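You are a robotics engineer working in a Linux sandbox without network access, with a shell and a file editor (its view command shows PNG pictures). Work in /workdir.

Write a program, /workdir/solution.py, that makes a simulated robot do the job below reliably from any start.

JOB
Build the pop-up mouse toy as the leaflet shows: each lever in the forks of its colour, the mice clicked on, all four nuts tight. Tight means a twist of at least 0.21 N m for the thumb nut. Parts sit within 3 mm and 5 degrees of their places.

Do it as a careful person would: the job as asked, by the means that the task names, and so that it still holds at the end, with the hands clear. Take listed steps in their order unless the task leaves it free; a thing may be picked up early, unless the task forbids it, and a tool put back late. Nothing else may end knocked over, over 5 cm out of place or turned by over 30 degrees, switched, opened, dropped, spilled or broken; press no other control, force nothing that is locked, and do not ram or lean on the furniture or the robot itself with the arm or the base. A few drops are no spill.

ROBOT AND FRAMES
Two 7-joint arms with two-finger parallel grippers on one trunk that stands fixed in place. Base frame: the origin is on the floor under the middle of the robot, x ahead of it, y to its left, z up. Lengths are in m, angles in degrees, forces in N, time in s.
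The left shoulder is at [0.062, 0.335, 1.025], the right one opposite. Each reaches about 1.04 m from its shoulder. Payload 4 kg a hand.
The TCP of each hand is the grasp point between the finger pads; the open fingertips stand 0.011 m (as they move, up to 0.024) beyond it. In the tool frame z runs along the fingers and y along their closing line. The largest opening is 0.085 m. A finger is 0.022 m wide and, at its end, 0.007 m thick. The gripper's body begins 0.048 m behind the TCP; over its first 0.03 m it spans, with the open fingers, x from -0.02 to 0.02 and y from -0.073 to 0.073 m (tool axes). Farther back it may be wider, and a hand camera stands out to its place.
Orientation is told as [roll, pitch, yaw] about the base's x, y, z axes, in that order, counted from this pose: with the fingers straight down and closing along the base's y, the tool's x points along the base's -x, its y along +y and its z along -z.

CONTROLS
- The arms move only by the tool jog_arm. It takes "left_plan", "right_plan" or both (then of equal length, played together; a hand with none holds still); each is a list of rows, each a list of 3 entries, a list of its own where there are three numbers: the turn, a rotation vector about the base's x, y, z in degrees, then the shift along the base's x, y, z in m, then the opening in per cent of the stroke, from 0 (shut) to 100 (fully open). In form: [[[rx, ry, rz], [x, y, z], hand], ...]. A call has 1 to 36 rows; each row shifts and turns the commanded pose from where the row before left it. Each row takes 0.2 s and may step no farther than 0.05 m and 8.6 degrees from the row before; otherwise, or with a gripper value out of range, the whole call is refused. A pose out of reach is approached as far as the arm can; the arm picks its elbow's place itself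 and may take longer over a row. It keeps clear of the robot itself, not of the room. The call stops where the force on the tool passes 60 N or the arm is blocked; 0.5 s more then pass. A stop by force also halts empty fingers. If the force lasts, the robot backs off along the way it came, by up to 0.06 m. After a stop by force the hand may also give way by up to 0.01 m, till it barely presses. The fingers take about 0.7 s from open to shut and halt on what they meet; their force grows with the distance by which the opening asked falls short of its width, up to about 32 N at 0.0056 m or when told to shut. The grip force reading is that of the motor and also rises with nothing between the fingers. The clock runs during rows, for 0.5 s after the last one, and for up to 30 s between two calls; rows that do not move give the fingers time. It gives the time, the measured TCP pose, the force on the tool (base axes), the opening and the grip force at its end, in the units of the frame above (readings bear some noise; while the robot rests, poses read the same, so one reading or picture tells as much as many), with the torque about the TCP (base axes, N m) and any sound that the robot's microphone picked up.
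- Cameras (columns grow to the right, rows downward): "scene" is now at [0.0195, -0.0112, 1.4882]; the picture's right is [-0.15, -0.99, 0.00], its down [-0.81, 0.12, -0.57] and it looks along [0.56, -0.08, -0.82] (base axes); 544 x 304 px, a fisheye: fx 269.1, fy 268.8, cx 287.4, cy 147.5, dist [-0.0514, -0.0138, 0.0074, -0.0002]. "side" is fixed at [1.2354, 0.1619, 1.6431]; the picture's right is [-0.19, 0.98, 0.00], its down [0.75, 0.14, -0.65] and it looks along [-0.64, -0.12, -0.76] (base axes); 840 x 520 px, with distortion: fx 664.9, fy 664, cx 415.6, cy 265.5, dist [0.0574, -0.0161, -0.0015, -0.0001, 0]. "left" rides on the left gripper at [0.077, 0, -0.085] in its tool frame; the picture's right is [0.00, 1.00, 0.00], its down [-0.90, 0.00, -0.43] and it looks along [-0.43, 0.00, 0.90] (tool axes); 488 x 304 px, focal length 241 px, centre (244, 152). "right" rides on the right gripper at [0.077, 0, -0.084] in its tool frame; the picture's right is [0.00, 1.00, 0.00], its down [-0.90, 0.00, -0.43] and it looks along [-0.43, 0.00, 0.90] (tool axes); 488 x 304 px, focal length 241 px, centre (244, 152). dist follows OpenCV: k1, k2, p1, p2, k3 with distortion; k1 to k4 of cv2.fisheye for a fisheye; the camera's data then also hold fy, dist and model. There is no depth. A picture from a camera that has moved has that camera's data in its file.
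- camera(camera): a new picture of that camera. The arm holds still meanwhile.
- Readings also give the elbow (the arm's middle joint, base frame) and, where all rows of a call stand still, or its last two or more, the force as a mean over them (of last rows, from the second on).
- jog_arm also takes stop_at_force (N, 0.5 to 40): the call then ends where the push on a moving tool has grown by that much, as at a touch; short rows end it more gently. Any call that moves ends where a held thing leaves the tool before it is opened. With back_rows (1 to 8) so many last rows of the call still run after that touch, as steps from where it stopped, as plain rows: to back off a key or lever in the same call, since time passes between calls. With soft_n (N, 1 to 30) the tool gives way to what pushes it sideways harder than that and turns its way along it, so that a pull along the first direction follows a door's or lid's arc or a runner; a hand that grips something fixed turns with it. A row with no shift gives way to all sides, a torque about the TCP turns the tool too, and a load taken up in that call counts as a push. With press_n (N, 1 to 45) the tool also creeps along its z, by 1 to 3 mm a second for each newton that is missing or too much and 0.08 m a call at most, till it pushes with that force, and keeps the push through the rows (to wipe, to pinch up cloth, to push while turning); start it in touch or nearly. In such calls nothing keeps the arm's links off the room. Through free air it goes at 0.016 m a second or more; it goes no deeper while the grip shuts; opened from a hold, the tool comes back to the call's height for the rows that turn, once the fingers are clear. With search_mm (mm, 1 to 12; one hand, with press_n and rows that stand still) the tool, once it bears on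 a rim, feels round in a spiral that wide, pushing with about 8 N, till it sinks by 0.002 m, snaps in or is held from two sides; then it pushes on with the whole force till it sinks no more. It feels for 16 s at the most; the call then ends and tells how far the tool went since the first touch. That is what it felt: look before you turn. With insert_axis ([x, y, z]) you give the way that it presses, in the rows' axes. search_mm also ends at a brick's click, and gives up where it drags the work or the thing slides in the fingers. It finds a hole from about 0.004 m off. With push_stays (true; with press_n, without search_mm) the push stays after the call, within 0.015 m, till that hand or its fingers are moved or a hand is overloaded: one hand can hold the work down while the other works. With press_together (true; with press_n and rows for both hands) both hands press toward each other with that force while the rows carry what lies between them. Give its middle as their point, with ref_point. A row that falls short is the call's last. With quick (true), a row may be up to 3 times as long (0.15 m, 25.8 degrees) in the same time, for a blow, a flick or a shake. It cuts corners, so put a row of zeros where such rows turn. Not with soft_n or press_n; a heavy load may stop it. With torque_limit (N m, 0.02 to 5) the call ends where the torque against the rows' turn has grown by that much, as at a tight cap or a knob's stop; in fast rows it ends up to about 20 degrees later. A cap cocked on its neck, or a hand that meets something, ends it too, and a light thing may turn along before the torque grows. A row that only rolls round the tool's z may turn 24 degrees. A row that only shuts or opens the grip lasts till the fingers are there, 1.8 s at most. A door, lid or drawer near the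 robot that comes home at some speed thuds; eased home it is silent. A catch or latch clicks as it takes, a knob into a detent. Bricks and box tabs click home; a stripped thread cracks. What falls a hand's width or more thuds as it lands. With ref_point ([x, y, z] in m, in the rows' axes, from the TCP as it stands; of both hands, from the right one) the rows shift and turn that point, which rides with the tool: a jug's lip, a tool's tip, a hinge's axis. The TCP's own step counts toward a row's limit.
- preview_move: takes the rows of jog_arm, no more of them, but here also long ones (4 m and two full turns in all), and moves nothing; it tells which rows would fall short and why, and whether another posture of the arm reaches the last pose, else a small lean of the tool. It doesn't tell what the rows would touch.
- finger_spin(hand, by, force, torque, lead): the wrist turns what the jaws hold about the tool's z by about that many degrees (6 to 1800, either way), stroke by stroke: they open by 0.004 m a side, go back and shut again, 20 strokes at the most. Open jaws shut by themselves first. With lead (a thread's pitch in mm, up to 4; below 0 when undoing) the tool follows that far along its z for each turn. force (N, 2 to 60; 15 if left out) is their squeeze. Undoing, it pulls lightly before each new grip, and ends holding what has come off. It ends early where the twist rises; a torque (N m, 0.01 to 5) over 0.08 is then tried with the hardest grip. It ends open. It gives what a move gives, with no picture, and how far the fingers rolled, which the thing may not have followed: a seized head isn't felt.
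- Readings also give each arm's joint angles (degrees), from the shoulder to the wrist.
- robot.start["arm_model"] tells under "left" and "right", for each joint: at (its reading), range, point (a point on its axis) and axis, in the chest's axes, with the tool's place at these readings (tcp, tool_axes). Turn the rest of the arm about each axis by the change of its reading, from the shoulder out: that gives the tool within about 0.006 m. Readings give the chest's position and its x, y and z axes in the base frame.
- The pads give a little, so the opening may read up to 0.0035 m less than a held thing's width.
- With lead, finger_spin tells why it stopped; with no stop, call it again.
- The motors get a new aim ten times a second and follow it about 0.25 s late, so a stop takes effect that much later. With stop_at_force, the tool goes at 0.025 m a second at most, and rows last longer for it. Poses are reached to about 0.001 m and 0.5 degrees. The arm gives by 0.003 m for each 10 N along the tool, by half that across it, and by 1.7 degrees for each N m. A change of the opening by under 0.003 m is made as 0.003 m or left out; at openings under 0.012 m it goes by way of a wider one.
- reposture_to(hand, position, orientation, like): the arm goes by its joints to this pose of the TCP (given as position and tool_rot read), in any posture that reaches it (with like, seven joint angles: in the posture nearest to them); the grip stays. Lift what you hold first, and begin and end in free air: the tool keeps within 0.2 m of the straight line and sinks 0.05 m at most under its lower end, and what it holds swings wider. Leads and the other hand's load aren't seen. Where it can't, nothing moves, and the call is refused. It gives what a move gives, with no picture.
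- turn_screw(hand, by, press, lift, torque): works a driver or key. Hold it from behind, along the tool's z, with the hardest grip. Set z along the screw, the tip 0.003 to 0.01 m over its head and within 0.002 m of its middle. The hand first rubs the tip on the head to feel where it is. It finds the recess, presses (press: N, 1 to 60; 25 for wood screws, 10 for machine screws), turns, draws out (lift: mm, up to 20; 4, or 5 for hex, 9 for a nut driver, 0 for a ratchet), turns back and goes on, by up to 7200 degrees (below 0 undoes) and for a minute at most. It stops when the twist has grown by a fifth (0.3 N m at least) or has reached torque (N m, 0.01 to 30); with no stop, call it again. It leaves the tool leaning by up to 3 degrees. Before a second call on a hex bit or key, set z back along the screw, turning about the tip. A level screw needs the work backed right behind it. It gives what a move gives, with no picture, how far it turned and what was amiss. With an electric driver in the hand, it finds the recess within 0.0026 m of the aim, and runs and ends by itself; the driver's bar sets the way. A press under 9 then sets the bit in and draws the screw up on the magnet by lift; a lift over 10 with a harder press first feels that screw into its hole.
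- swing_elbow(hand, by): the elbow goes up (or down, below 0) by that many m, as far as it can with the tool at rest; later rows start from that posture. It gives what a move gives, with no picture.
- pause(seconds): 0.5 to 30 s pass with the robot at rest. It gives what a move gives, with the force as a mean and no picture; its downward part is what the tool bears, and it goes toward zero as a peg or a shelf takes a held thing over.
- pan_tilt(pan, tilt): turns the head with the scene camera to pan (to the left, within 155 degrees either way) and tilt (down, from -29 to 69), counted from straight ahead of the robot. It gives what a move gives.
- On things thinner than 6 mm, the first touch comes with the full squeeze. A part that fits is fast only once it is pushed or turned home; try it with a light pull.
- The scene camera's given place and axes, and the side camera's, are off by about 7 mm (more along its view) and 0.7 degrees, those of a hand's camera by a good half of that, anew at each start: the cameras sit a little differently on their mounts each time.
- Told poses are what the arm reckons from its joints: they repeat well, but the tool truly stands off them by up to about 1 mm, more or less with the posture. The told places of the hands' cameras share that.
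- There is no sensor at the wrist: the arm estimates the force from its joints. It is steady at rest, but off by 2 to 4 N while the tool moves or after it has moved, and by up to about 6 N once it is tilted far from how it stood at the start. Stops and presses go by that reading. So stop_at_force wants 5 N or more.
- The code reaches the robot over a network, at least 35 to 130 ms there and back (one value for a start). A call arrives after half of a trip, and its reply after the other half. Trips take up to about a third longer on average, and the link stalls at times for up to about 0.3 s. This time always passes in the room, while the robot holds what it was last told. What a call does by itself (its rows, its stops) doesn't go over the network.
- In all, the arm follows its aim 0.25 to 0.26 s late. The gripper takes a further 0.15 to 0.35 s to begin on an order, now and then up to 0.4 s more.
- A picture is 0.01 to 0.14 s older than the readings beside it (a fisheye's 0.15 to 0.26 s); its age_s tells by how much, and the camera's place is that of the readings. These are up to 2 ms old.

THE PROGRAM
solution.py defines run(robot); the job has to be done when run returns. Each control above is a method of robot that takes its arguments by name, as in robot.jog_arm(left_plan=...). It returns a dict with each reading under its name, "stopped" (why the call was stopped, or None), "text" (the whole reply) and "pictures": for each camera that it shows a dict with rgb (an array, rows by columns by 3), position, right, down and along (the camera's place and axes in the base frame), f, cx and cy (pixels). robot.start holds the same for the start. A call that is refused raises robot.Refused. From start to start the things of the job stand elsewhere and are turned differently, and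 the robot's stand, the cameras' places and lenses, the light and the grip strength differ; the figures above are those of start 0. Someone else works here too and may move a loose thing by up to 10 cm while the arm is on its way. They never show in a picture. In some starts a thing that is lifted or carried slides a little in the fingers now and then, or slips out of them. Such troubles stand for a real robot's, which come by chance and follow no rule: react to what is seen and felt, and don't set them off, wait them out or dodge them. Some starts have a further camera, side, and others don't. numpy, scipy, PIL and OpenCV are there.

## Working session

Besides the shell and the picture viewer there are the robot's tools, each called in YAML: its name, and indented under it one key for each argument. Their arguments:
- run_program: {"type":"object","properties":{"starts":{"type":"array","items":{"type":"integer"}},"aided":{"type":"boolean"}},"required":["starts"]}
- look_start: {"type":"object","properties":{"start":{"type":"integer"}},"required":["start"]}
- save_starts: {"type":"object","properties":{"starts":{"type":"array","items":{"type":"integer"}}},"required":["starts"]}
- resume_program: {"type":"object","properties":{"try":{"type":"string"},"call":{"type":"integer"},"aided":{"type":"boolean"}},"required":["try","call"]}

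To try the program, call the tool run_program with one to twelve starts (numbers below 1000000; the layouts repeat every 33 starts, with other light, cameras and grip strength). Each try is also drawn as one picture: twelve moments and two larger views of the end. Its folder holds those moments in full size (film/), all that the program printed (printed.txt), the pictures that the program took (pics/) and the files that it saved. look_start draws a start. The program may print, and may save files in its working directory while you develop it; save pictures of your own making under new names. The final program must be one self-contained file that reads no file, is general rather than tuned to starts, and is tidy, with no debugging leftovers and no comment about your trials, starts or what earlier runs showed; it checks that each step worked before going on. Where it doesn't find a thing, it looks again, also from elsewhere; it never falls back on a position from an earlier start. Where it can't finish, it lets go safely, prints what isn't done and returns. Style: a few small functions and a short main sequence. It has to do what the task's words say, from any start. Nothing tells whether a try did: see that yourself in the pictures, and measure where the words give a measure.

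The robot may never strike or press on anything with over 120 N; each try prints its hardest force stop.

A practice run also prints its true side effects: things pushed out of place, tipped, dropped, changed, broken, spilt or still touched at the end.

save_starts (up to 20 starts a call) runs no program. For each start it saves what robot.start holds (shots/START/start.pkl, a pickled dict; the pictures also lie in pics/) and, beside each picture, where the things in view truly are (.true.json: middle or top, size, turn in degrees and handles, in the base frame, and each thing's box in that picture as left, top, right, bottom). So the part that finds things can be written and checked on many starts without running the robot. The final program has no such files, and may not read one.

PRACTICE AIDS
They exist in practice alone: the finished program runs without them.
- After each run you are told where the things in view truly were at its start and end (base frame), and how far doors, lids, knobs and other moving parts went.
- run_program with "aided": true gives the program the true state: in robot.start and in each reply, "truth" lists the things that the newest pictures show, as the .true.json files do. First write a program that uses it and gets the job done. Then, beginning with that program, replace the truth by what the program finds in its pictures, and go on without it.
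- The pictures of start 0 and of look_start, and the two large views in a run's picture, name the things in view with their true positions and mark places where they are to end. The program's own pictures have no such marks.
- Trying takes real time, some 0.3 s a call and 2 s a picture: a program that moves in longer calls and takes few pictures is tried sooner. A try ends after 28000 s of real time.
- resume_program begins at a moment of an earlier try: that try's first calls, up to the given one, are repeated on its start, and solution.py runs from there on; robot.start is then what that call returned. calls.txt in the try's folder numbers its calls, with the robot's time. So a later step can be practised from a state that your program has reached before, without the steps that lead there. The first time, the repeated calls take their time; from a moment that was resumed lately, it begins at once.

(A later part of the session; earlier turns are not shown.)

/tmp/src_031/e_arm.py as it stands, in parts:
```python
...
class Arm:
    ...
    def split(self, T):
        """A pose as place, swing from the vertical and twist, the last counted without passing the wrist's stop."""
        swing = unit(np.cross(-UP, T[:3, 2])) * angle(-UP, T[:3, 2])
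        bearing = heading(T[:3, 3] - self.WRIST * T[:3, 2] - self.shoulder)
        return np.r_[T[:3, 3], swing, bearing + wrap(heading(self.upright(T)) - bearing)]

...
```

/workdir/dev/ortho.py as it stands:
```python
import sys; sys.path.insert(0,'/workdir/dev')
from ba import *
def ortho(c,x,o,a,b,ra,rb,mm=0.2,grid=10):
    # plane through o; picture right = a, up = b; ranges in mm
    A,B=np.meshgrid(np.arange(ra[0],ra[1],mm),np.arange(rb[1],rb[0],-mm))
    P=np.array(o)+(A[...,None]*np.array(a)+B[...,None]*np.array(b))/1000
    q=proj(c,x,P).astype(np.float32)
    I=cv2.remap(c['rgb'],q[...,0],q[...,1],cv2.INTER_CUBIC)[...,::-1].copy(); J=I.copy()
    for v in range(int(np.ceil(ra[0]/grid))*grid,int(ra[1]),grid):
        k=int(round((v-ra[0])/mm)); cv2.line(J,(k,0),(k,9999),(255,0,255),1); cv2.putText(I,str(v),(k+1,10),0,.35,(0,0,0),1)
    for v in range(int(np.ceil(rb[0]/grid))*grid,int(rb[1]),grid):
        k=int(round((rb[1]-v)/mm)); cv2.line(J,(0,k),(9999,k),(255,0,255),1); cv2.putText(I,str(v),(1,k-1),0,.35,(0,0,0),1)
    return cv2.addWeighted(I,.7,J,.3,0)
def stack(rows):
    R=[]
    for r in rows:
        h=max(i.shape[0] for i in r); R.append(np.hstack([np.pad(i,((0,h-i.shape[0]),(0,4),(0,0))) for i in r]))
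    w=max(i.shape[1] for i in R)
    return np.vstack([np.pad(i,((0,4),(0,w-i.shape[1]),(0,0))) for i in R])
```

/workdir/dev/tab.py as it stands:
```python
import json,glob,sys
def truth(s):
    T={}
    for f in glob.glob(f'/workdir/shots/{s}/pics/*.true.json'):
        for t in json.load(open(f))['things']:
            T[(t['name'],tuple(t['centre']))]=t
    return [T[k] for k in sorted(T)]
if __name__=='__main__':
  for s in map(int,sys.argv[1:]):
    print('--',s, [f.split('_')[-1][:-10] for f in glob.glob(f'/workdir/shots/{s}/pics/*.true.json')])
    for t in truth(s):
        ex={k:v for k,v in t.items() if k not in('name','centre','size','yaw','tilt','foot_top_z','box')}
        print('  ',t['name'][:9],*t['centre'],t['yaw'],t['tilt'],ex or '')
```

```bash
cd /workdir; ls -la runs/031_start215/pics | head -50; ls -la --time-style=full-iso runs/031_start215 runs/031_start214; cat dev/hooks.py; cat dev/lib.py | head -40
```

```text
total 5244
drwxr-xr-x 2 agent agent   4096 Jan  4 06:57 .
drwxr-xr-x 4 agent agent   4096 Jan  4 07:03 ..
-rw-r--r-- 1 agent agent    195 Jan  1  1970 000_left.json
-rw-r--r-- 1 agent agent 209716 Jan  1  1970 000_left.png
-rw-r--r-- 1 agent agent    197 Jan  1  1970 000_right.json
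-rw-r--r-- 1 agent agent 250677 Jan  1  1970 000_right.png
-rw-r--r-- 1 agent agent    278 Jan  1  1970 000_scene.json
-rw-r--r-- 1 agent agent 285949 Jan  1  1970 000_scene.png
-rw-r--r-- 1 agent agent    277 Jan  1  1970 000_side.json
-rw-r--r-- 1 agent agent 639934 Jan  1  1970 000_side.png
-rw-r--r-- 1 agent agent    192 Jan  1  1970 010_left.json
-rw-r--r-- 1 agent agent 209278 Jan  1  1970 010_left.png
-rw-r--r-- 1 agent agent    191 Jan  1  1970 013_left.json
-rw-r--r-- 1 agent agent 194219 Jan  1  1970 013_left.png
-rw-r--r-- 1 agent agent    191 Jan  1  1970 015_left.json
-rw-r--r-- 1 agent agent 181395 Jan  1  1970 015_left.png
-rw-r--r-- 1 agent agent    192 Jan  1  1970 017_left.json
-rw-r--r-- 1 agent agent 185380 Jan  1  1970 017_left.png
-rw-r--r-- 1 agent agent    189 Jan  1  1970 020_left.json
-rw-r--r-- 1 agent agent 189456 Jan  1  1970 020_left.png
-rw-r--r-- 1 agent agent    189 Jan  1  1970 022_left.json
-rw-r--r-- 1 agent agent 195006 Jan  1  1970 022_left.png
-rw-r--r-- 1 agent agent    191 Jan  1  1970 024_left.json
-rw-r--r-- 1 agent agent 201802 Jan  1  1970 024_left.png
-rw-r--r-- 1 agent agent    193 Jan  1  1970 027_left.json
-rw-r--r-- 1 agent agent 194520 Jan  1  1970 027_left.png
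-rw-r--r-- 1 agent agent    193 Jan  1  1970 029_left.json
-rw-r--r-- 1 agent agent 188560 Jan  1  1970 029_left.png
-rw-r--r-- 1 agent agent    194 Jan  1  1970 033_right.json
-rw-r--r-- 1 agent agent 248513 Jan  1  1970 033_right.png
-rw-r--r-- 1 agent agent    194 Jan  1  1970 035_right.json
-rw-r--r-- 1 agent agent 239437 Jan  1  1970 035_right.png
-rw-r--r-- 1 agent agent    192 Jan  1  1970 037_right.json
-rw-r--r-- 1 agent agent 228287 Jan  1  1970 037_right.png
-rw-r--r-- 1 agent agent    194 Jan  1  1970 040_right.json
-rw-r--r-- 1 agent agent 228000 Jan  1  1970 040_right.png
-rw-r--r-- 1 agent agent    192 Jan  1  1970 042_right.json
-rw-r--r-- 1 agent agent 231382 Jan  1  1970 042_right.png
-rw-r--r-- 1 agent agent    193 Jan  1  1970 044_right.json
-rw-r--r-- 1 agent agent 233257 Jan  1  1970 044_right.png
-rw-r--r-- 1 agent agent    195 Jan  1  1970 047_right.json
-rw-r--r-- 1 agent agent 232894 Jan  1  1970 047_right.png
-rw-r--r-- 1 agent agent    200 Jan  1  1970 049_right.json
-rw-r--r-- 1 agent agent 232603 Jan  1  1970 049_right.png
-rw-r--r-- 1 agent agent    200 Jan  1  1970 051_right.json
-rw-r--r-- 1 agent agent 225216 Jan  1  1970 051_right.png
runs/031_start214:
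total 2448
drwxr-xr-x  4 agent agent    4096 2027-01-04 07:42:25.349785195 +0000 .
drwxr-xr-x 90 agent agent    4096 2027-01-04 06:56:48.425685163 +0000 ..
-rw-r--r--  1 agent agent   10091 1970-01-01 00:00:00.000000000 +0000 calls.txt
drwxr-xr-x  2 agent agent    4096 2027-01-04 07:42:25.157785188 +0000 film
-rw-r--r--  1 agent agent 1669529 1970-01-01 00:00:00.000000000 +0000 film.png
-rw-r--r--  1 agent agent   88866 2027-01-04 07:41:53.085784016 +0000 log.txt
drwxr-xr-x  2 agent agent   12288 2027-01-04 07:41:43.653783671 +0000 pics
-rw-r--r--  1 agent agent      18 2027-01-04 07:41:53.077784016 +0000 printed.txt
-rw-r--r--  1 agent agent  597696 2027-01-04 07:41:53.085784016 +0000 rec.pkl
-rw-r--r--  1 agent agent   99127 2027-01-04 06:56:28.237940304 +0000 solution.py

runs/031_start215:
total 1780
drwxr-xr-x  4 agent agent    4096 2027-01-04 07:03:02.713698843 +0000 .
drwxr-xr-x 90 agent agent    4096 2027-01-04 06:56:48.425685163 +0000 ..
-rw-r--r--  1 agent agent     771 1970-01-01 00:00:00.000000000 +0000 calls.txt
drwxr-xr-x  2 agent agent    4096 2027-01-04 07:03:02.249698826 +0000 film
-rw-r--r--  1 agent agent 1695580 1970-01-01 00:00:00.000000000 +0000 film.png
-rw-r--r--  1 agent agent    3422 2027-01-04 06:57:19.077686283 +0000 log.txt
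drwxr-xr-x  2 agent agent    4096 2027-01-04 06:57:17.863993087 +0000 pics
-rw-r--r--  1 agent agent       0 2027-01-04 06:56:29.445684469 +0000 printed.txt
-rw-r--r--  1 agent agent   99127 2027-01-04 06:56:29.057684455 +0000 solution.py


# ======================= development hooks (not in the final program)
import pickle, base64, time, traceback, sys
import ctypes, glob, os
for _l in glob.glob(os.path.dirname(np.__file__) + '/../numpy.libs/*openblas*'): ctypes.CDLL(_l).scipy_openblas_set_num_threads64_(1)
cv2.setNumThreads(1)
_LOG = open('log.txt', 'w'); _REC = []; _N = dict(call=0, pic=0, t=0.0, truth=None); _STATES = {}
_KINDS = {k.name: k for k in [BASE, *LEVERS, MOUSE, SPACER, BOARD, NUT, RACK, TRAY, LEAFLET]}
_SEATS = {s.name: s for st in STEPS for s in st}
def _log(*a): print(*a, file=_LOG, flush=True)
def _f(v, n=1): return '[' + ' '.join(f'{x:.{n}f}' for x in v) + ']'
def _six(T): return _f(np.r_[T[:3, 3] * 1000, Rotation.from_matrix(T[:3, :3]).as_euler('xyz', degrees=True)])
class _Proxy:
    def __init__(s, r): s.r = r; s.start = r.start; s.Refused = r.Refused
    def __getattr__(s, name):
        def f(**o):
            _N['call'] += 1
            try: r = getattr(s.r, name)(**o)
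            except s.r.Refused as e: _log(f"  #{_N['call']} {name} REFUSED {e}"); raise
            _N['t'] = r.get('t', _N['t'])
            if name == 'camera':
                _N['pic'] += 1; _N['truth'] = r.get('truth'); _REC.append(('pic', _N['call'], {k: v for k, v in r['pictures'][o['camera']].items() if k != 'rgb'}, r.get('truth')))
                return r
            side = o.get('hand') or ('left' if 'left_plan' in o else 'right'); plan = o.get(side + '_plan')
            op = {k: v for k, v in o.items() if not k.endswith('_plan') and k not in ('hand', 'position', 'orientation', 'like')}
            txt = ' | '.join(l for l in r['text'].split('\n') if l.strip() and not l.startswith(('left_', 'right_', 't:', 'chest', 'head', 'truth', 'stopped in', 'left joints', 'right joints')))[:400]
            _log(f"  #{_N['call']} t{_N['t']:.0f} {name[:6]} {side[0]} {len(plan) if plan else ''} {op or ''} p{_f(np.array(r[side+'_position'])*1000)} r{_f(r[side+'_tool_rot'])} F{_f(r[side+'_wrist_force'])} M{_f(r[side+'_moment'],2)} g{r[side+'_finger_gap']*1000:.1f} q{_f(r[side+'_joint angles'],0)} {('STOP ' + str(r['stopped']).replace(': the force on the tool changed by as much as was asked', ' touch').replace('stopped in ', '').split('; the commanded')[0]) if r['stopped'] else ''} {txt}")
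            return r
        return f
def _snap(b):
    return dict(things=[(t.kind.name, t.pose.copy(), next((s.name for s, p in b.seated.items() if p is t), None)) for t in b.things],
                arms=[(a.fix, a.gains, a.aim.copy(), a.opening, a.reading if False else None) for a in b.arms], slide=b.slide.copy(), call=_N['call'])
def _restore(b, st, clutter=None):
    b.leaflet, b.trays, b.loose, b.seated = [], [], [], {}
    for n, T, seat in st['things']:
        t = Thing(_KINDS[n], T)
        if t.kind is LEAFLET: b.leaflet.append(t)
        elif t.kind in (RACK, TRAY): b.trays.append(t)
        elif t.kind is BASE: b.base = t
        elif seat: b.seated[_SEATS[seat]] = t; t.fast = t.kind in (MOUSE, NUT)
        else: b.loose.append(t)
    for a, (fix, gains, aim, opening, _) in zip(b.arms, st['arms']): a.fix, a.gains, a.aim, a.opening = fix, gains, aim, opening
    b.slide = st['slide']; b.clutter = cKDTree(np.zeros((1, 3)) if clutter is None or not len(clutter) else clutter)
def _vs(thing):
    n = {'base': 'toy base', 'mouse': 'mouse head', 'spacer': 'wooden spacer', 'board': 'cheese board', 'nut': 'thumb nut'}.get(thing.kind.name, thing.kind.name.replace('lever', 'paddle lever'))
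    c = [t for t in _N['truth'] or [] if t['name'] == n]
    if not c: return ''
    t = min(c, key=lambda t: norm(np.array(t['centre']) - thing.middle))
    return f"err{_f((thing.middle - t['centre']) * 1000)} yaw{wrap(heading(thing.pose[:3, 0]) - 90 - t['yaw']):.1f} tilt {angle(thing.pose[:3, 2], UP):.1f}/{t['tilt']}"
_B = [None]
def _wrap(name, before=None, after=None, owner=None):
    f = getattr(owner, name) if owner else globals()[name]
    def g(*a, **k):
        x = before(*a, **k) if before else None; t0 = time.process_time()
        try: r = f(*a, **k)
        except Mishap as e: _log(f'!! {name}: {type(e).__name__} {e}'); raise
        if after: after(r, x, time.process_time() - t0, *a, **k)
        return r
    setattr(owner, name, g) if owner else globals().__setitem__(name, g)
def _d(A, B): return f"d{_f((B - A)[:3, 3] * 1000)}{_f(turn_between(A, B))}"
_wrap('__init__', after=lambda r, x, dt, b, robot: _B.__setitem__(0, b), owner=Bench)
_wrap('look', after=lambda v, x, dt, a: _REC.append(('look', _N['call'], a.side, a.tool, a.gap, _snap(_B[0]), a.held and _B[0].things.index(a.held), a.hold)), owner=Arm)
_wrap('view', after=lambda v, x, dt, a, p, tool: _REC.append(('view', _N['call'], a.side, tool, a.gap, v.frame, a.gains, list(p['position']))), owner=Arm)
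_wrap('survey', before=lambda b: _log('== survey'), after=lambda r, x, dt, b: _log(f'survey {dt:.0f}s', '; '.join(f'{t.kind.name} {t.score:.2f} {_six(t.pose)}' for t in b.things)), owner=Bench)
_wrap('plan', after=lambda m, x, dt, b, part, *a, **k: _log(f"plan {dt:.1f}s {part.kind.name} {m.arm.side} w{m.width} pick {_six(m.pick)} lean {angle(m.pick[:3,2],-UP):.0f} put {_six(m.put)} lean {angle(m.put[:3,2],-UP):.0f} final {m.final}"), owner=Bench)
_wrap('settle', after=lambda r, x, dt, kind, g, views, *a, **k: len(views) == 1 and _log(f'    settle {kind.name} {r.score:.2f} {dt:.1f}s'))
_wrap('see_base', before=lambda b, v: b.base.pose, after=lambda r, x, dt, b, v: _log(f'see_base {_six(b.base.pose)} {_d(x, b.base.pose)} {_vs(b.base)}'))
_wrap('see_part', before=lambda b, p, v: p.pose, after=lambda r, x, dt, b, p, v: _log(f'see_part {p.kind.name} {_six(p.pose)} {_d(x, p.pose)} {_vs(p)}'))
_wrap('see_around', before=lambda b, p, v: [(t, t.pose) for t in b.things], after=lambda r, x, dt, b, p, v: _log(f'see_around {dt:.1f}s', *[f'{t.kind.name} {_d(T, t.pose)}' for t, T in x if T is not t.pose]))
_wrap('see_held', before=lambda a, v: a.held.pose, after=lambda r, x, dt, a, v: _log(f'see_held {_six(a.held.pose)} {_d(x, a.held.pose)} score {likeness(a.held.shape, a.held.pose, [v])[0]:.2f} {_vs(a.held)}'))
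_wrap('see_stud', before=lambda b, *a: b.base.pose, after=lambda r, x, dt, b, *a: _log(f'see_stud {_d(x, b.base.pose)}'))
_wrap('misfit', after=lambda r, x, dt, b, p, s: sys._getframe(2).f_code.co_name == 'inspect' and _log(f'misfit {s.name} {_six(inv(b.base.pose @ s.pose) @ p.pose)} across {r[0]*1000:.1f} up {r[1]*1000:.1f} turn {r[2]:.1f} fast {p.fast} {_vs(p)}'))
_wrap('inspect', after=lambda r, x, dt, b, a, p, s: _log(f'inspect {s.name} {r}'))
_wrap('see_mounted', after=lambda r, x, dt, b, p, s, v: _log(f'see_mounted {s.name} {_six(inv(b.base.pose @ s.pose) @ p.pose)} {_vs(p)}'))
_wrap('over', after=lambda r, x, dt, a, T: _N.get('over') != _N['call'] and (_N.__setitem__('over', _N['call']), sys._getframe(2).f_code.co_name != 'press' and _log(f'over {a.held and a.held.kind.name} {_f((a.tool - T)[:3, 3] * 1000)}')), owner=Arm)
_wrap('seek', before=lambda b, t: _log(f'- seek {t.kind.name} {t.score:.2f} {_six(t.pose)}') or len(b.loose), after=lambda r, x, dt, b, t: _log('seek', [f'{p.kind.name} {p.score:.2f} {_six(p.pose)}' for p in b.loose[x:]]))
def _mark(b, name):
    _STATES[_N['call']] = (_snap(b), b.clutter.data); _log(f"== {name} (state at call {_N['call']}, t{_N['t']:.0f})")
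_wrap('build', before=lambda b, s, *a: _mark(b, s.name))
_wrap('make_room', before=lambda b: _mark(b, 'make_room'))
for _n in ('clear_hands', 'approach', 'nudge', 'grip', 'set_down', 'line_up', 'let_go', 'draw_base', 'lower', 'slide_home', 'click_home', 'screw_home'): _wrap(_n, before=lambda *a, _n=_n, **k: _log('-', _n))
_run = run
def run(robot):
    try:
        if RESUME:
            st, cl, lk = pickle.loads(base64.b64decode(RESUME)); _N['call'] = st['call']
            b = Bench(_Proxy(robot)); _restore(b, st, cl)
            rd = robot.pause(seconds=0.5); _N['call'] += 1
            for a in b.arms:
                a.reading = rd
                if lk and a.side == lk[0] and lk[3] is not None: a.held, a.hold, a.width, a.origin = b.things[lk[3]], lk[4], round(lk[2]), None
            resume(b)
        else: _run(_Proxy(robot))
    except BaseException: _log(traceback.format_exc()); print(traceback.format_exc()[-200:])
    finally: pickle.dump((_REC, _STATES), open('rec.pkl', 'wb')); _log(f"END t{_N['t']:.0f} calls {_N['call']} pics {_N['pic']} cpu {time.process_time():.0f}")
def resume(bench):
    global Bench
    cls = Bench; Bench = lambda robot: bench
    ch, sv = clear_hands, cls.survey
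    def once(b): globals()['clear_hands'] = ch
    def once2():
        del bench.survey
        return bench.survey() if os.environ.get("X") or globals().get("RESURVEY") else []
    globals()['clear_hands'] = once; bench.survey = once2
    _run(bench.arms[0].robot)
import sys,pickle,glob,time,json,os
sys.path.insert(0,'/workdir/dev')
for _f in sorted(glob.glob('/workdir/src/[a-z]_*.py')): exec(compile(open(_f).read(),_f,'exec'))
np.set_printoptions(suppress=True,linewidth=200,precision=2)
from tab import truth
from ortho import stack
SURV=[100,101,104,107,110,119,122,123,125,128,129,131]
def toolof(c): T=np.eye(4); T[:3,:3]=c['tR']; T[:3,3]=c['tp']; return T
def survey_views(s):
    S,st=pickle.load(open(f'/workdir/runs/008_start{s}/shots.pkl','rb')); V=[]; F={}
    for a in('left','right'):
        P=[c for c in S if c['arm']==a]; F[a]=calibrate(P,[toolof(c) for c in P])
        for c in P: v=View(c,camera_frame(c)@F[a][0],F[a][1],toolof(c),85); v.arm=a; V.append(v)
    return V,F
def six(T): return np.r_[T[:3,3]*1000,Rotation.from_matrix(T[:3,:3]).as_euler('xyz',degrees=True)]
def draw(view,items,z=3,pad=8,box_=None):
    qs=[];cs=[]
    for shape,T in items:
        P,n=view.outline(shape,T); q=view.project(P); way,w=view.nearest_edges(q,n,1.5); qs.append(q); cs.append((abs(way)<.8)&(w>.3))
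    q=np.vstack(qs); ok=np.concatenate(cs)
    if not len(q): return np.zeros((10,10,3),np.uint8)
    lo=np.maximum(q.min(0)-pad,0).astype(int); hi=(q.max(0)+pad).astype(int)
    if box_: lo,hi=np.array(box_[:2]),np.array(box_[2:])
    I=cv2.resize(view.rgb[lo[1]:hi[1],lo[0]:hi[0],::-1].astype(np.uint8),None,fx=z,fy=z,interpolation=cv2.INTER_CUBIC)
    for p,o in zip((q-lo+.5)*z,ok): cv2.circle(I,(int(p[0]),int(p[1])),1 if z>2 else 0,(0,255,0) if o else (255,0,255),-1)
    return I
def tname(kind): return {'base':'toy base','mouse':'mouse head','spacer':'wooden spacer','board':'cheese board','nut':'thumb nut'}.get(kind.name,kind.name.replace('lever','paddle lever') if kind in LEVERS else None)
def tmatch(kind,p,tr):
    c=[t for t in tr if t['name']==tname(kind)]
    if not c: return None,9
    t=min(c,key=lambda t:norm(np.array(t['centre'])[:2]-p[:2])); return t,norm(np.array(t['centre'])[:2]-p[:2])
def tilt(T): return angle(T[:3,2],UP)
```

```bash
cd /workdir/dev; cat ../runs/031_start211/printed.txt; grep -n '^==\|^!!' ../runs/031_start211/log.txt | cut -c1-150 | head -90
```

```text
Looking over the table again: the nut is not where it was.
Looking over the table again: the nut is not where it was.
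Looking over the table again: no nut is to be seen.
Looking over the table again: no nut is to be seen.
Looking over the table again: no nut is to be seen.
Looking over the table again: the toy has been pushed back to show what lies under its paddles.
Looking over the table again: the fingers met something beside the base.
Looking over the table again: the fingers met something beside the base.
Looking over the table again: the fingers met something beside the base.
Looking over the table again: the fingers met something beside the base.
Looking over the table again: the fingers met something beside the base.
Looking over the table again: the fingers met something beside the base.
Not fitted: front right nut
8:== survey
31:== make_room (state at call 44, t69)
74:== red lever (state at call 69, t125)
115:== green lever (state at call 86, t155)
156:== blue lever (state at call 103, t191)
197:== white lever (state at call 120, t224)
239:== mouse on the red lever (state at call 137, t261)
337:== mouse on the green lever (state at call 183, t353)
409:== mouse on the blue lever (state at call 216, t418)
460:== mouse on the white lever (state at call 239, t458)
537:== rear left spacer (state at call 276, t533)
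577:== rear right spacer (state at call 293, t572)
617:== front left spacer (state at call 310, t609)
658:== front right spacer (state at call 327, t649)
697:== cheese board (state at call 344, t689)
742:== rear left nut (state at call 363, t725)
810:== rear right nut (state at call 391, t966)
903:== front left nut (state at call 441, t1245)
922:!! see_part: Mishap the nut is not where it was
923:!! approach: Mishap the nut is not where it was
924:!! build: Mishap the nut is not where it was
932:== survey
977:== make_room (state at call 498, t1377)
978:== front left nut (state at call 498, t1377)
1029:!! see_part: Mishap the nut is not where it was
1030:!! inspect: Mishap the nut is not where it was
1031:!! build: Mishap the nut is not where it was
1039:== survey
1062:== make_room (state at call 566, t1671)
1063:== front left nut (state at call 566, t1671)
1103:== front right nut (state at call 582, t1742)
1104:!! build: Mishap no nut is to be seen
1112:== survey
1163:== make_room (state at call 635, t1862)
1164:== front right nut (state at call 635, t1862)
1165:!! build: Mishap no nut is to be seen
1173:== survey
1213:== make_room (state at call 685, t1978)
1214:== front right nut (state at call 685, t1978)
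1215:!! build: Mishap no nut is to be seen
1223:== survey
1268:== make_room (state at call 738, t2103)
1286:!! make_room: Mishap the toy has been pushed back to show what lies under its paddles
1294:== survey
1317:== make_room (state at call 794, t2197)
1328:!! grip: Mishap the fingers met something beside the base
1329:!! draw_base: Mishap the fingers met something beside the base
1330:!! make_room: Mishap the fingers met something beside the base
1338:== survey
1389:== make_room (state at call 851, t2334)
1401:!! grip: Mishap the fingers met something beside the base
1402:!! draw_base: Mishap the fingers met something beside the base
1403:!! make_room: Mishap the fingers met something beside the base
1411:== survey
1443:== make_room (state at call 905, t2450)
1454:!! grip: Mishap the fingers met something beside the base
1455:!! draw_base: Mishap the fingers met something beside the base
1456:!! make_room: Mishap the fingers met something beside the base
1464:== survey
1506:== make_room (state at call 960, t2568)
1520:!! grip: Mishap the fingers met something beside the base
1521:!! draw_base: Mishap the fingers met something beside the base
1522:!! make_room: Mishap the fingers met something beside the base
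1530:== survey
1554:== make_room (state at call 1012, t2664)
1567:!! grip: Mishap the fingers met something beside the base
1568:!! draw_base: Mishap the fingers met something beside the base
1569:!! make_room: Mishap the fingers met something beside the base
1577:== survey
1628:== make_room (state at call 1071, t2816)
1640:!! grip: Mishap the fingers met something beside the base
1641:!! draw_base: Mishap the fingers met something beside the base
1642:!! make_room: Mishap the fingers met something beside the base
```

```bash
cd /workdir/dev; sed -n 810,1103p ../runs/031_start211/log.txt | grep -v 'jog_ar . [0-9]*  p\[[0-9.]* [-0-9.]* 9[67]' | sed 's/ q\[[^]]*\]//; s/ M\[[^]]*\]//' | cut -c1-200 | grep -v '^survey' | head -230
```

```text
== rear right nut (state at call 391, t966)
- approach
plan 0.5s nut right w29 pick [476.0 -228.0 777.2 180.0 0.0 -15.0] lean 0 put [657.5 -183.6 854.6 -179.8 -0.1 9.2] lean 0 final True
  #392 t974 jog_ar l 23  p[399.8 559.8 1000.0] r[0.2 0.0 -155.3] F[-0.5 -1.8 -0.4] g85.1  
  #393 t978 jog_ar r 13  p[476.1 -227.9 827.1] r[0.1 -0.1 165.0] F[-1.4 2.5 -0.9] g85.1  
    settle nut 0.80 0.1s
    settle nut 0.81 0.1s
    settle nut 0.81 0.2s
    settle nut 0.65 0.3s
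    settle nut 0.62 0.2s
see_part nut [476.4 -227.4 757.6 -0.1 -0.0 45.1] d[0.4 0.6 -0.0][-0.0 -0.1 -44.9] 
    settle spacer tray 0.87 0.0s
see_around 0.1s
plan 0.4s nut right w29 pick [476.4 -227.4 777.2 180.0 -0.1 -14.9] lean 0 put [657.5 -183.6 854.6 -179.8 -0.1 9.2] lean 0 final True
- grip
  #395 t982 jog_ar r 4  p[476.4 -226.6 827.2] r[0.1 -0.1 165.0] F[-0.8 3.0 -0.8] g43.5  
  #396 t983 jog_ar r 2  p[476.0 -227.7 802.3] r[0.1 -0.1 165.1] F[-1.7 2.3 -0.8] g43.5  
  #397 t985 jog_ar r 8 {'stop_at_force': 7} p[476.5 -227.2 778.2] r[0.1 0.0 165.0] F[-1.2 2.3 2.0] g43.5  
  #398 t987 jog_ar r 3  p[477.0 -227.7 778.6] r[0.1 0.4 165.4] F[-1.5 0.4 2.3] g28.0  
- line_up
  #399 t991 jog_ar r 13  p[657.7 -183.5 891.5] r[-0.3 0.1 -170.7] F[-0.8 2.9 -1.4] g28.0  
see_held [657.5 -183.7 870.4 -0.1 -0.4 69.3] d[-0.2 -0.3 -1.5][0.0 -0.1 0.0] score 0.69 
    settle base with the board 0.82 0.7s
see_base [616.9 -74.3 749.4 -0.1 0.6 -6.1] d[-1.5 0.4 -0.5][-0.2 0.7 -0.3] 
see_stud d[-0.0 0.6 0.0][0.0 0.0 0.0]
- lower
  #401 t993 jog_ar r 4  p[656.2 -181.9 872.2] r[-0.1 -0.8 -171.2] F[-1.9 2.5 0.6] g28.0  
  #402 t996 jog_ar r 15 {'stop_at_force': 6} p[657.0 -182.2 864.1] r[-0.1 -0.9 -171.3] F[-1.6 0.6 -0.5] g28.0 STOP row 11 (right hand) touch 
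over nut [0.1 -0.2 8.5]
  #403 t998 jog_ar r 2  p[658.3 -182.1 871.8] r[-0.2 -0.6 -171.2] F[-0.8 1.3 -1.9] g28.0  
  #404 t1000 jog_ar r 15 {'stop_at_force': 6} p[657.7 -181.9 868.8] r[-0.2 -0.6 -171.2] F[-0.6 2.0 -1.6] g28.0 STOP row 9 (right hand) touch 
over nut [0.8 0.1 13.2]
  #405 t1001 jog_ar r 2  p[657.9 -180.6 871.7] r[-0.2 -0.6 -171.2] F[0.5 1.4 -0.2] g28.0  
  #406 t1003 jog_ar r 15 {'stop_at_force': 6} p[657.8 -181.3 868.9] r[-0.2 -0.6 -171.2] F[-2.7 1.0 1.3] g28.0 STOP row 6 (right hand) touch 
over nut [0.9 0.7 13.3]
  #407 t1004 jog_ar r 2  p[656.6 -182.0 871.8] r[-0.2 -0.6 -171.2] F[-0.5 1.2 -0.4] g28.0  
  #408 t1007 jog_ar r 15 {'stop_at_force': 6} p[656.6 -181.9 869.0] r[-0.2 -0.6 -171.2] F[-1.3 1.1 -0.4] g28.0 STOP row 7 (right hand) touch 
over nut [-0.3 0.1 13.4]
  #409 t1008 jog_ar r 2  p[656.6 -181.6 871.7] r[0.3 -0.8 -171.2] F[-1.7 -0.5 -0.8] g28.0  
  #410 t1010 jog_ar r 15 {'stop_at_force': 6} p[657.0 -180.8 868.8] r[0.3 -0.8 -171.2] F[-0.1 0.5 -1.4] g28.0 STOP row 8 (right hand) touch 
over nut [0.1 1.2 13.2]
  #411 t1012 jog_ar r 2  p[655.5 -182.6 871.7] r[-0.2 -0.6 -171.2] F[-1.8 2.2 -1.5] g28.0  
  #412 t1014 jog_ar r 15 {'stop_at_force': 6} p[655.7 -182.5 868.8] r[-0.2 -0.6 -171.2] F[-0.4 1.3 1.6] g28.0 STOP row 6 (right hand) touch 
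over nut [-1.2 -0.5 13.2]
  #413 t1015 jog_ar r 2  p[655.8 -182.1 872.3] r[-0.3 -1.1 -171.2] F[-2.1 2.0 -1.4] g28.0  
  #414 t1017 jog_ar r 15 {'stop_at_force': 6} p[656.4 -182.2 868.8] r[-0.3 -1.0 -171.2] F[-1.8 -0.1 -2.3] g28.0 STOP row 8 (right hand) touch 
over nut [-0.5 -0.2 13.2]
  #415 t1019 jog_ar r 2  p[657.2 -183.7 872.4] r[-0.2 -0.6 -171.2] F[-0.8 2.2 -2.8] g28.0  
  #416 t1021 jog_ar r 15 {'stop_at_force': 6} p[657.4 -183.7 868.1] r[-0.2 -0.6 -171.2] F[-2.2 1.9 0.5] g28.0 STOP row 6 (right hand) touch 
over nut [0.5 -1.7 12.5]
  #417 t1022 jog_ar r 2  p[658.7 -182.0 871.8] r[0.3 -0.8 -171.2] F[-2.9 0.4 -2.6] g28.0  
  #418 t1024 jog_ar r 15 {'stop_at_force': 6} p[659.2 -181.7 868.8] r[0.3 -0.8 -171.2] F[-1.7 1.5 -0.8] g28.0 STOP row 7 (right hand) touch 
over nut [2.3 0.3 13.2]
  #419 t1025 jog_ar r 2  p[658.9 -181.2 872.3] r[-0.2 -0.6 -171.2] F[-0.6 2.3 -0.3] g28.0  
  #420 t1027 jog_ar r 15 {'stop_at_force': 6} p[658.8 -181.2 868.9] r[-0.1 -0.6 -171.2] F[-2.7 0.2 -0.1] g28.0 STOP row 7 (right hand) touch 
over nut [1.9 0.8 13.3]
  #421 t1028 jog_ar r 2  p[658.2 -179.7 871.9] r[-0.2 -0.6 -171.2] F[-1.1 1.8 -0.8] g28.0  
  #422 t1030 jog_ar r 15 {'stop_at_force': 6} p[658.2 -179.7 868.8] r[-0.2 -0.6 -171.2] F[-2.1 0.5 1.8] g28.0 STOP row 6 (right hand) touch 
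over nut [1.3 2.3 13.2]
  #423 t1032 jog_ar r 2  p[656.9 -180.5 872.5] r[-0.4 -1.0 -171.2] F[-1.7 1.4 -1.9] g28.0  
  #424 t1034 jog_ar r 15 {'stop_at_force': 6} p[656.8 -180.6 868.7] r[-0.3 -1.0 -171.2] F[-1.1 1.6 0.0] g28.0 STOP row 7 (right hand) touch 
over nut [-0.1 1.4 13.1]
  #425 t1035 jog_ar r 2  p[656.0 -180.1 871.8] r[-0.2 -0.5 -171.2] F[-0.7 1.1 -1.5] g28.0  
  #426 t1038 jog_ar r 15 {'stop_at_force': 6} p[656.0 -180.2 868.8] r[-0.2 -0.6 -171.2] F[0.2 2.4 -0.5] g28.0 STOP row 8 (right hand) touch 
over nut [-0.9 1.8 13.2]
  #427 t1039 jog_ar r 2  p[654.8 -180.6 871.7] r[0.3 -0.8 -171.2] F[-1.9 1.8 -2.0] g28.0  
  #428 t1041 jog_ar r 15 {'stop_at_force': 6} p[655.1 -180.7 868.6] r[0.3 -0.8 -171.2] F[-1.0 0.8 0.5] g28.0 STOP row 7 (right hand) touch 
over nut [-1.8 1.3 13.0]
  #429 t1042 jog_ar r 2  p[654.5 -181.5 872.3] r[-0.2 -0.6 -171.2] F[-1.8 2.2 -1.7] g28.0  
  #430 t1044 jog_ar r 15 {'stop_at_force': 6} p[654.3 -181.8 868.8] r[-0.1 -0.6 -171.2] F[-2.3 1.7 -0.4] g28.0 STOP row 7 (right hand) touch 
over nut [-2.6 0.2 13.2]
  #431 t1046 jog_ar r 2  p[655.7 -183.3 872.3] r[-0.2 -0.6 -171.2] F[-1.6 1.1 -1.2] g28.0  
  #432 t1048 jog_ar r 15 {'stop_at_force': 6} p[655.0 -183.2 868.5] r[-0.2 -0.6 -171.2] F[-1.0 1.3 -0.1] g28.0 STOP row 7 (right hand) touch 
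over nut [-1.9 -1.2 12.9]
  #433 t1049 jog_ar r 2  p[656.4 -184.6 872.3] r[-0.3 -1.1 -171.2] F[-2.3 1.3 -2.3] g28.0  
  #434 t1052 jog_ar r 15 {'stop_at_force': 6} p[656.4 -184.3 864.1] r[-0.4 -1.1 -171.2] F[-1.0 1.3 0.8] g28.0 STOP row 10 (right hand) touch 
over nut [-0.5 -2.3 8.5]
- screw_home
  #435 t1115 finger r  {'by': 1800, 'lead': 1.25, 'torque': 0.36} p[656.5 -185.0 861.4] r[1.0 0.5 8.6] F[-2.8 1.1 -0.2] g41.9  fingers rolled: 900.0 | strokes: 6
over nut [0.6 -1.1 5.8]
  #436 t1175 finger r  {'by': 1800, 'lead': 1.25, 'torque': 0.36} p[655.1 -184.8 859.2] r[0.5 0.0 8.6] F[-2.3 0.8 -1.7] g41.9  fingers rolled: 720.0 | strokes: 5
over nut [-0.8 -0.9 3.6]
  #437 t1240 finger r  {'by': 1800, 'lead': 1.25, 'torque': 0.36} p[655.3 -185.1 857.6] r[-0.2 -0.4 163.2] F[0.5 2.4 0.1] g41.9 STOP the twist at the wrist rose to the torque asked for fingers rolled:
  #438 t1242 jog_ar r 3  p[655.3 -185.1 857.7] r[-0.2 -0.4 163.2] F[0.5 2.4 0.1] g41.9  
  #439 t1243 jog_ar r 4  p[655.5 -184.9 892.8] r[-0.2 -0.4 163.2] F[-0.4 1.8 -0.8] g41.9  
  #440 t1245 jog_ar r 4  p[655.4 -184.3 907.9] r[-0.2 -0.3 163.2] F[-0.9 2.1 -0.2] g84.8  
    settle base with the board 0.84 0.7s
see_base [617.1 -75.1 750.0 0.1 0.6 -7.7] d[1.4 -0.7 0.6][0.1 -0.0 -1.6] 
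    settle nut 0.73 0.2s
    settle nut 0.76 0.3s
see_part nut [653.0 -184.5 834.8 -0.5 -0.2 43.4] d[-2.3 -1.4 0.3][-0.2 -1.1 4.5] 
misfit rear right nut [-0.7 0.5 -0.1 -1.0 -0.5 51.1] across 0.9 up -0.1 turn 1.1 fast True 
inspect rear right nut True
== front left nut (state at call 441, t1245)
- approach
plan 0.4s nut right w29 pick [440.0 -306.0 776.1 -179.9 -3.2 -8.8] lean 3 put [614.3 30.1 855.4 -179.4 -0.1 82.3] lean 1 final True
  #442 t1249 jog_ar r 9  p[439.5 -306.5 826.0] r[-0.2 3.3 171.0] F[-0.6 2.2 -2.6] g84.8  
    settle nut 0.22 0.1s
    settle nut 0.25 0.1s
    settle nut 0.31 0.2s
    settle nut 0.51 0.3s
    settle nut 0.27 0.2s
see_part nut [419.0 -294.2 764.4 -75.5 60.5 11.0] d[-22.1 11.9 7.9][-82.4 11.2 4.6] 
see_around 0.0s
plan 0.6s nut right w29 pick [422.6 -280.1 779.1 161.7 -36.1 -77.5] lean 40 put [532.2 -316.7 779.6 180.0 40.0 15.0] lean 40 final True
plan 0.6s nut right w29 pick [422.6 -280.1 779.1 161.7 -36.1 -77.5] lean 40 put [532.2 -316.7 779.6 180.0 40.0 15.0] lean 40 final False
  #444 t1255 jog_ar r 15  p[422.1 -280.1 828.8] r[18.3 36.1 102.5] F[-1.4 1.4 -0.9] g84.8  
    settle nut 0.22 0.1s
    settle nut 0.23 0.1s
    settle nut 0.24 0.2s
    settle nut 0.24 0.3s
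    settle nut 0.27 0.1s
!! see_part: Mishap the nut is not where it was
!! approach: Mishap the nut is not where it was
!! build: Mishap the nut is not where it was
- clear_hands
  #446 t1258 jog_ar r 3  p[422.3 -280.1 829.1] r[18.2 36.1 102.5] F[-1.5 1.4 -0.9] g84.8  
  #447 t1259 jog_ar r 2  p[422.8 -279.9 885.5] r[18.1 36.0 102.4] F[-1.8 0.0 -1.8] g84.8  
  #448 t1267 repost r   p[400.2 -559.8 999.9] r[0.1 0.0 155.0] F[0.0 3.2 -0.4] g84.8  
  #449 t1268 jog_ar l 3  p[399.8 559.8 1000.0] r[0.2 0.0 -155.3] F[0.4 -1.2 -1.1] g85.1  
  #450 t1269 jog_ar l 1  p[399.8 559.8 1000.0] r[0.2 0.0 -155.3] F[0.4 -1.2 -1.2] g85.1  
  #451 t1271 repost l   p[400.0 559.4 999.7] r[0.2 -0.1 -154.8] F[-1.2 -1.3 -0.2] g85.1  
== survey
  #470 t1301 jog_ar l 8  p[400.3 560.5 1000.0] r[-0.1 -0.3 -155.1] F[0.4 -1.3 -0.3] g85.1  
  #489 t1330 jog_ar r 8  p[400.3 -559.4 1000.3] r[0.2 0.0 155.2] F[-1.7 0.9 -2.0] g84.8  
- seek nut 0.33 [890.3 503.6 761.1 176.8 -6.8 -31.5]
seek []
- seek nut 0.32 [637.0 491.8 765.2 170.2 0.1 -40.3]
  #490 t1351 jog_ar l 1  p[400.2 560.3 1000.1] r[-0.1 -0.2 -155.1] F[0.9 -1.2 -0.8] g85.1  
  #491 t1358 repost l   p[400.0 559.9 999.5] r[0.1 0.0 -155.0] F[-0.5 -2.7 -1.0] g85.1  
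  #492 t1361 jog_ar l 12  p[636.9 491.6 880.0] r[0.1 -0.2 -92.0] F[0.6 -1.8 -0.9] g85.1  
    settle nut 0.39 0.2s
    settle nut 0.43 0.1s
    settle nut 0.48 0.2s
    settle nut 0.59 0.3s
    settle nut 0.42 0.2s
seek []
- seek nut 0.31 [844.9 -215.2 837.3 166.5 14.4 -0.2]
  #494 t1366 jog_ar l 12  p[400.0 559.9 1000.3] r[-0.5 0.2 -154.9] F[-0.3 -2.7 -1.0] g85.1  
  #495 t1367 jog_ar r 1  p[400.3 -559.3 1000.3] r[0.2 0.1 155.2] F[-1.5 2.3 -2.3] g84.8  
  #496 t1372 repost r   p[399.9 -559.7 999.7] r[0.2 0.1 155.0] F[-2.2 2.4 -0.2] g84.8  
  #497 t1377 jog_ar r 18  p[844.6 -215.4 880.4] r[-0.2 24.8 178.4] F[-2.6 1.1 -0.8] g84.8  
    settle nut 0.36 0.2s
    settle nut 0.32 0.1s
    settle nut 0.30 0.2s
    settle nut 0.38 0.3s
    settle nut 0.33 0.2s
seek []
== make_room (state at call 498, t1377)
== front left nut (state at call 498, t1377)
- approach
plan 1.0s nut right w29 pick [758.9 -355.8 776.8 179.7 -6.7 1.1] lean 7 put [604.7 -399.1 782.4 180.0 -10.0 -15.0] lean 10 final False
  #499 t1382 jog_ar r 8  p[758.8 -356.0 826.8] r[0.2 6.6 -178.6] F[-2.8 1.3 -0.4] g84.8  
    settle nut 0.76 0.1s
    settle nut 0.76 0.1s
    settle nut 0.77 0.2s
    settle nut 0.68 0.3s
    settle nut 0.60 0.2s
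see_part nut [762.2 -355.2 757.6 -0.0 0.0 105.8] d[1.0 0.7 0.8][2.8 -2.4 89.7] 
    settle spacer tray 0.84 0.0s
see_around 0.0s spacer tray d[-0.5 -2.2 -0.7][0.0 -0.0 0.1]
plan 0.4s nut right w29 pick [762.2 -355.2 777.2 180.0 -0.0 0.8] lean 0 put [614.1 29.9 855.1 -179.2 -0.0 82.3] lean 1 final True
- grip
  #501 t1385 jog_ar r 4  p[762.1 -355.5 826.6] r[0.0 0.0 -179.1] F[-3.3 0.2 -0.5] g42.9  
  #502 t1387 jog_ar r 2  p[762.5 -354.9 802.3] r[0.0 0.0 -179.1] F[-0.9 3.0 -1.2] g42.9  
  #503 t1389 jog_ar r 8 {'stop_at_force': 7} p[762.5 -355.4 777.6] r[0.0 0.0 -179.1] F[0.1 1.0 0.2] g42.9  
  #504 t1391 jog_ar r 3  p[762.5 -355.2 777.4] r[0.0 0.0 -179.5] F[-0.4 1.3 -0.8] g28.0  
- line_up
  #505 t1396 jog_ar r 22  p[613.8 29.4 893.2] r[-0.8 0.1 -98.0] F[-2.1 0.9 -0.5] g28.0  
see_held [613.6 29.5 872.3 -0.6 -0.7 -172.9] d[0.1 0.0 -1.3][0.3 -0.0 0.1] score 0.73 
    settle base with the board 0.66 0.7s
see_base [618.2 -75.6 750.5 0.1 0.3 -7.9] d[1.7 -0.2 0.9][-0.0 -0.5 -0.2] 
see_stud d[0.4 0.8 -0.0][0.0 0.0 0.0]
- lower
  #507 t1399 jog_ar r 4  p[615.3 30.8 873.6] r[-0.3 0.0 -98.0] F[-2.8 1.2 -1.2] g28.0  
  #508 t1402 jog_ar r 15 {'stop_at_force': 6} p[615.8 30.9 867.3] r[-0.3 0.0 -98.0] F[-3.1 1.8 0.6] g28.0 STOP row 11 (right hand) touch 
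over nut [0.4 0.4 10.2]
  #509 t1403 jog_ar r 2  p[616.3 30.4 873.4] r[-0.4 -0.5 -98.0] F[-1.4 2.0 -1.3] g28.0  
  #510 t1406 jog_ar r 15 {'stop_at_force': 6} p[616.9 30.6 867.3] r[-0.4 -0.5 -98.0] F[-2.0 1.2 -1.5] g28.0 STOP row 11 (right hand) touch 
over nut [1.5 0.1 10.2]
  #511 t1407 jog_ar r 2  p[615.4 30.4 873.3] r[-0.4 0.0 -98.0] F[-1.1 1.3 -0.6] g28.0  
  #512 t1410 jog_ar r 15 {'stop_at_force': 6} p[615.8 31.5 867.6] r[-0.4 0.0 -98.0] F[-1.9 3.8 0.6] g28.0 STOP row 10 (right hand) touch 
over nut [0.4 1.0 10.5]
  #513 t1411 jog_ar r 2  p[614.3 31.4 873.5] r[-0.4 0.0 -98.0] F[-1.1 2.1 -1.8] g28.0  
  #514 t1414 jog_ar r 15 {'stop_at_force': 6} p[614.3 30.6 862.7] r[-0.1 0.0 -98.0] F[-2.2 2.4 0.7] g28.0 STOP row 12 (right hand) touch 
over nut [-1.1 0.1 5.6]
- screw_home
  #515 t1478 finger r  {'by': 1800, 'lead': 1.25, 'torque': 0.36} p[615.4 31.6 859.7] r[0.6 0.0 41.7] F[0.8 1.7 -0.7] g41.9  fingers rolled: 940.0 | strokes: 6
over nut [0.5 0.1 2.6]
  #516 t1539 finger r  {'by': 1800, 'lead': 1.25, 'torque': 0.36} p[615.2 31.7 858.3] r[0.5 0.3 41.9] F[-2.3 1.0 -0.2] g41.9  fingers rolled: 720.0 | strokes: 5
over nut [0.3 0.2 1.2]
  #517 t1540 jog_ar r 2  p[615.3 31.5 859.3] r[0.4 0.3 41.9] F[-3.2 1.1 0.3] g28.0  
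  #518 t1593 finger r  {'by': 1800, 'lead': 1.25, 'torque': 0.36} p[614.7 32.3 857.3] r[-0.5 -1.0 126.7] F[-0.6 -0.1 -1.1] g41.9 STOP the twist at the wrist rose to the torque asked for fingers rolled
  #519 t1594 jog_ar r 3  p[614.7 32.2 857.2] r[-0.5 -1.0 126.7] F[-0.7 0.0 -1.2] g41.9  
  #520 t1596 jog_ar r 4  p[614.4 32.5 892.1] r[-0.5 -1.0 126.7] F[-1.2 2.4 -2.6] g41.9  
  #521 t1598 jog_ar r 4  p[614.4 32.2 907.3] r[-0.5 -1.0 126.7] F[-0.2 2.2 -0.2] g85.1  
    settle base with the board 0.74 0.8s
see_base [617.6 -72.1 749.1 0.5 0.7 -8.1] d[-1.4 1.0 -1.5][0.5 0.3 -0.3] 
    settle nut 0.45 0.3s
    settle nut 0.46 0.3s
!! see_part: Mishap the nut is not where it was
!! inspect: Mishap the nut is not where it was
!! build: Mishap the nut is not where it was
- clear_hands
  #523 t1601 jog_ar r 3  p[614.4 32.1 907.3] r[-0.5 -1.0 126.7] F[-0.2 2.3 -0.3] g85.1  
  #524 t1602 jog_ar r 1  p[614.4 32.1 907.3] r[-0.5 -1.0 126.7] F[-0.2 2.2 -0.3] g85.1  
  #525 t1609 repost r   p[399.7 -559.8 1000.2] r[0.3 0.1 154.9] F[-1.4 2.3 -2.1] g85.1  
  #526 t1610 jog_ar l 3  p[400.1 560.0 1000.2] r[-0.5 0.2 -154.9] F[-1.2 -0.9 0.0] g85.1  
  #527 t1611 jog_ar l 1  p[400.1 560.0 1000.2] r[-0.5 0.2 -154.9] F[-1.2 -0.9 -0.1] g85.1  
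  #528 t1612 repost l   p[400.1 560.3 1000.2] r[-0.1 -0.1 -154.9] F[-1.4 -0.3 0.1] g85.1  
== survey
  #547 t1642 jog_ar l 8  p[400.2 559.5 1000.0] r[0.1 0.0 -154.8] F[0.1 -1.4 -0.3] g85.1  
  #566 t1671 jog_ar r 8  p[400.3 -559.1 1000.3] r[-0.1 -0.2 154.9] F[-0.3 2.3 -1.7] g85.1  
    settle nut 0.30 0.3s
== make_room (state at call 566, t1671)
== front left nut (state at call 566, t1671)
- approach
plan 0.1s nut right w29 pick [614.9 31.9 856.2 180.0 0.0 -8.5] lean 0 put [614.8 30.8 856.2 -179.6 0.3 -8.1] lean 0 final True
  #567 t1695 jog_ar r 1  p[400.2 -559.2 1000.4] r[-0.1 -0.2 154.9] F[-0.2 2.4 -1.8] g85.1  
  #568 t1701 repost r   p[400.0 -560.2 1000.2] r[0.0 0.3 155.2] F[-0.8 2.3 -1.0] g85.1  
  #569 t1705 jog_ar r 19  p[614.7 32.1 905.4] r[0.1 -0.5 171.3] F[-2.1 2.1 0.1] g85.1  
    settle base with the board 0.80 0.8s
see_base [616.4 -73.8 749.5 0.0 0.9 -8.0] d[-1.0 0.1 -0.8][-0.3 0.7 0.1] 
    settle nut 0.73 0.3s
    settle nut 0.74 0.3s
see_part nut [613.9 32.3 835.4 -0.6 -0.2 -143.5] d[-1.0 0.4 -1.2][0.7 0.1 90.0] 
see_around 0.0s
plan 0.0s nut left w29 pick [614.1 32.2 855.0 -179.5 0.3 21.5] lean 1 put [614.8 30.8 856.2 179.9 0.5 -68.1] lean 0 final True
  #571 t1712 jog_ar r 19  p[399.7 -560.3 1000.0] r[-0.3 -0.1 154.8] F[-1.3 2.8 -0.2] g85.1  
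  #572 t1716 jog_ar l 18  p[613.4 32.1 904.4] r[-0.6 -0.5 -158.6] F[0.7 -0.3 -0.5] g85.1  
```

```bash
cd /workdir/dev; grep '^survey' ../runs/031_start211/log.txt | head -5 | python -c "
import sys
for l in sys.stdin: print(l[:12],[p.strip() for p in l.split(';') if 'nut' in p or 'base' in p or 'tray' in p])"
```

```text
survey 77s l ['lever tray 0.73 [611.1 214.6 749.0 -0.1 -0.2 0.1]', 'spacer tray 0.70 [608.7 -396.1 748.1 -0.2 0.4 -0.0]', 'base 0.00 [638.6 -75.4 749.8 0.1 0.3 -6.6]', 'nut 0.72 [441.1 -306.1 756.5 -2.7 -1.7 51.3]', 'nut 0.70 [765.1 -355.0 758.5 -8.5 29.3 5.2]', 'nut 0.69 [477.1 -109.4 756.7 -0.2 -0.6 -10.5]', 'nut 0.67 [708.8 -243.9 756.2 -0.8 2.5 2.7]']
survey 20s l ['lever tray 0.73 [611.2 214.5 749.3 -0.1 -0.2 0.0]', 'spacer tray 0.78 [592.1 -398.0 748.1 -0.2 0.3 -1.8]', 'base 0.00 [616.5 -75.4 749.6 0.0 0.8 -7.7]', 'nut 0.67 [680.6 21.3 834.4 0.7 0.8 52.0]', 'nut 0.69 [652.7 -184.7 834.3 -0.3 -0.0 43.4]', 'nut 0.67 [761.2 -355.8 756.8 0.6 3.2 16.0]']
survey 23s l ['lever tray 0.78 [611.0 214.8 749.0 -0.2 -0.1 0.1]', 'spacer tray 0.78 [592.2 -398.0 748.1 -0.2 0.3 -1.9]', 'base 0.00 [617.4 -73.9 750.3 0.4 0.3 -8.1]', 'nut 0.67 [681.4 21.7 836.2 0.4 0.2 51.5]', 'nut 0.69 [651.9 -184.0 834.7 -0.5 -0.7 43.0]', 'nut 0.68 [614.9 31.9 835.2 -1.5 -0.6 126.5]']
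survey 24s l ['lever tray 0.78 [611.3 214.7 749.1 -0.1 -0.3 0.1]', 'spacer tray 0.79 [592.1 -398.0 748.0 -0.3 0.2 -1.9]', 'base 0.00 [616.4 -72.6 751.2 0.6 0.7 -7.9]', 'nut 0.67 [680.6 22.9 837.1 0.9 0.3 51.8]', 'nut 0.69 [652.0 -182.9 834.9 -0.0 -0.5 43.2]', 'nut 0.68 [613.6 32.6 838.1 0.2 0.3 -44.1]']
survey 21s l ['lever tray 0.79 [611.2 214.6 749.1 -0.2 -0.2 0.1]', 'spacer tray 0.78 [592.3 -398.0 748.2 -0.2 0.4 -1.9]', 'base 0.00 [616.8 -73.2 750.1 0.2 0.2 -7.9]', 'nut 0.67 [680.2 23.1 835.8 0.2 0.3 51.8]', 'nut 0.69 [651.6 -182.8 835.0 -0.7 -0.6 43.2]', 'nut 0.68 [613.1 32.7 836.2 0.2 -0.4 -44.1]']
```

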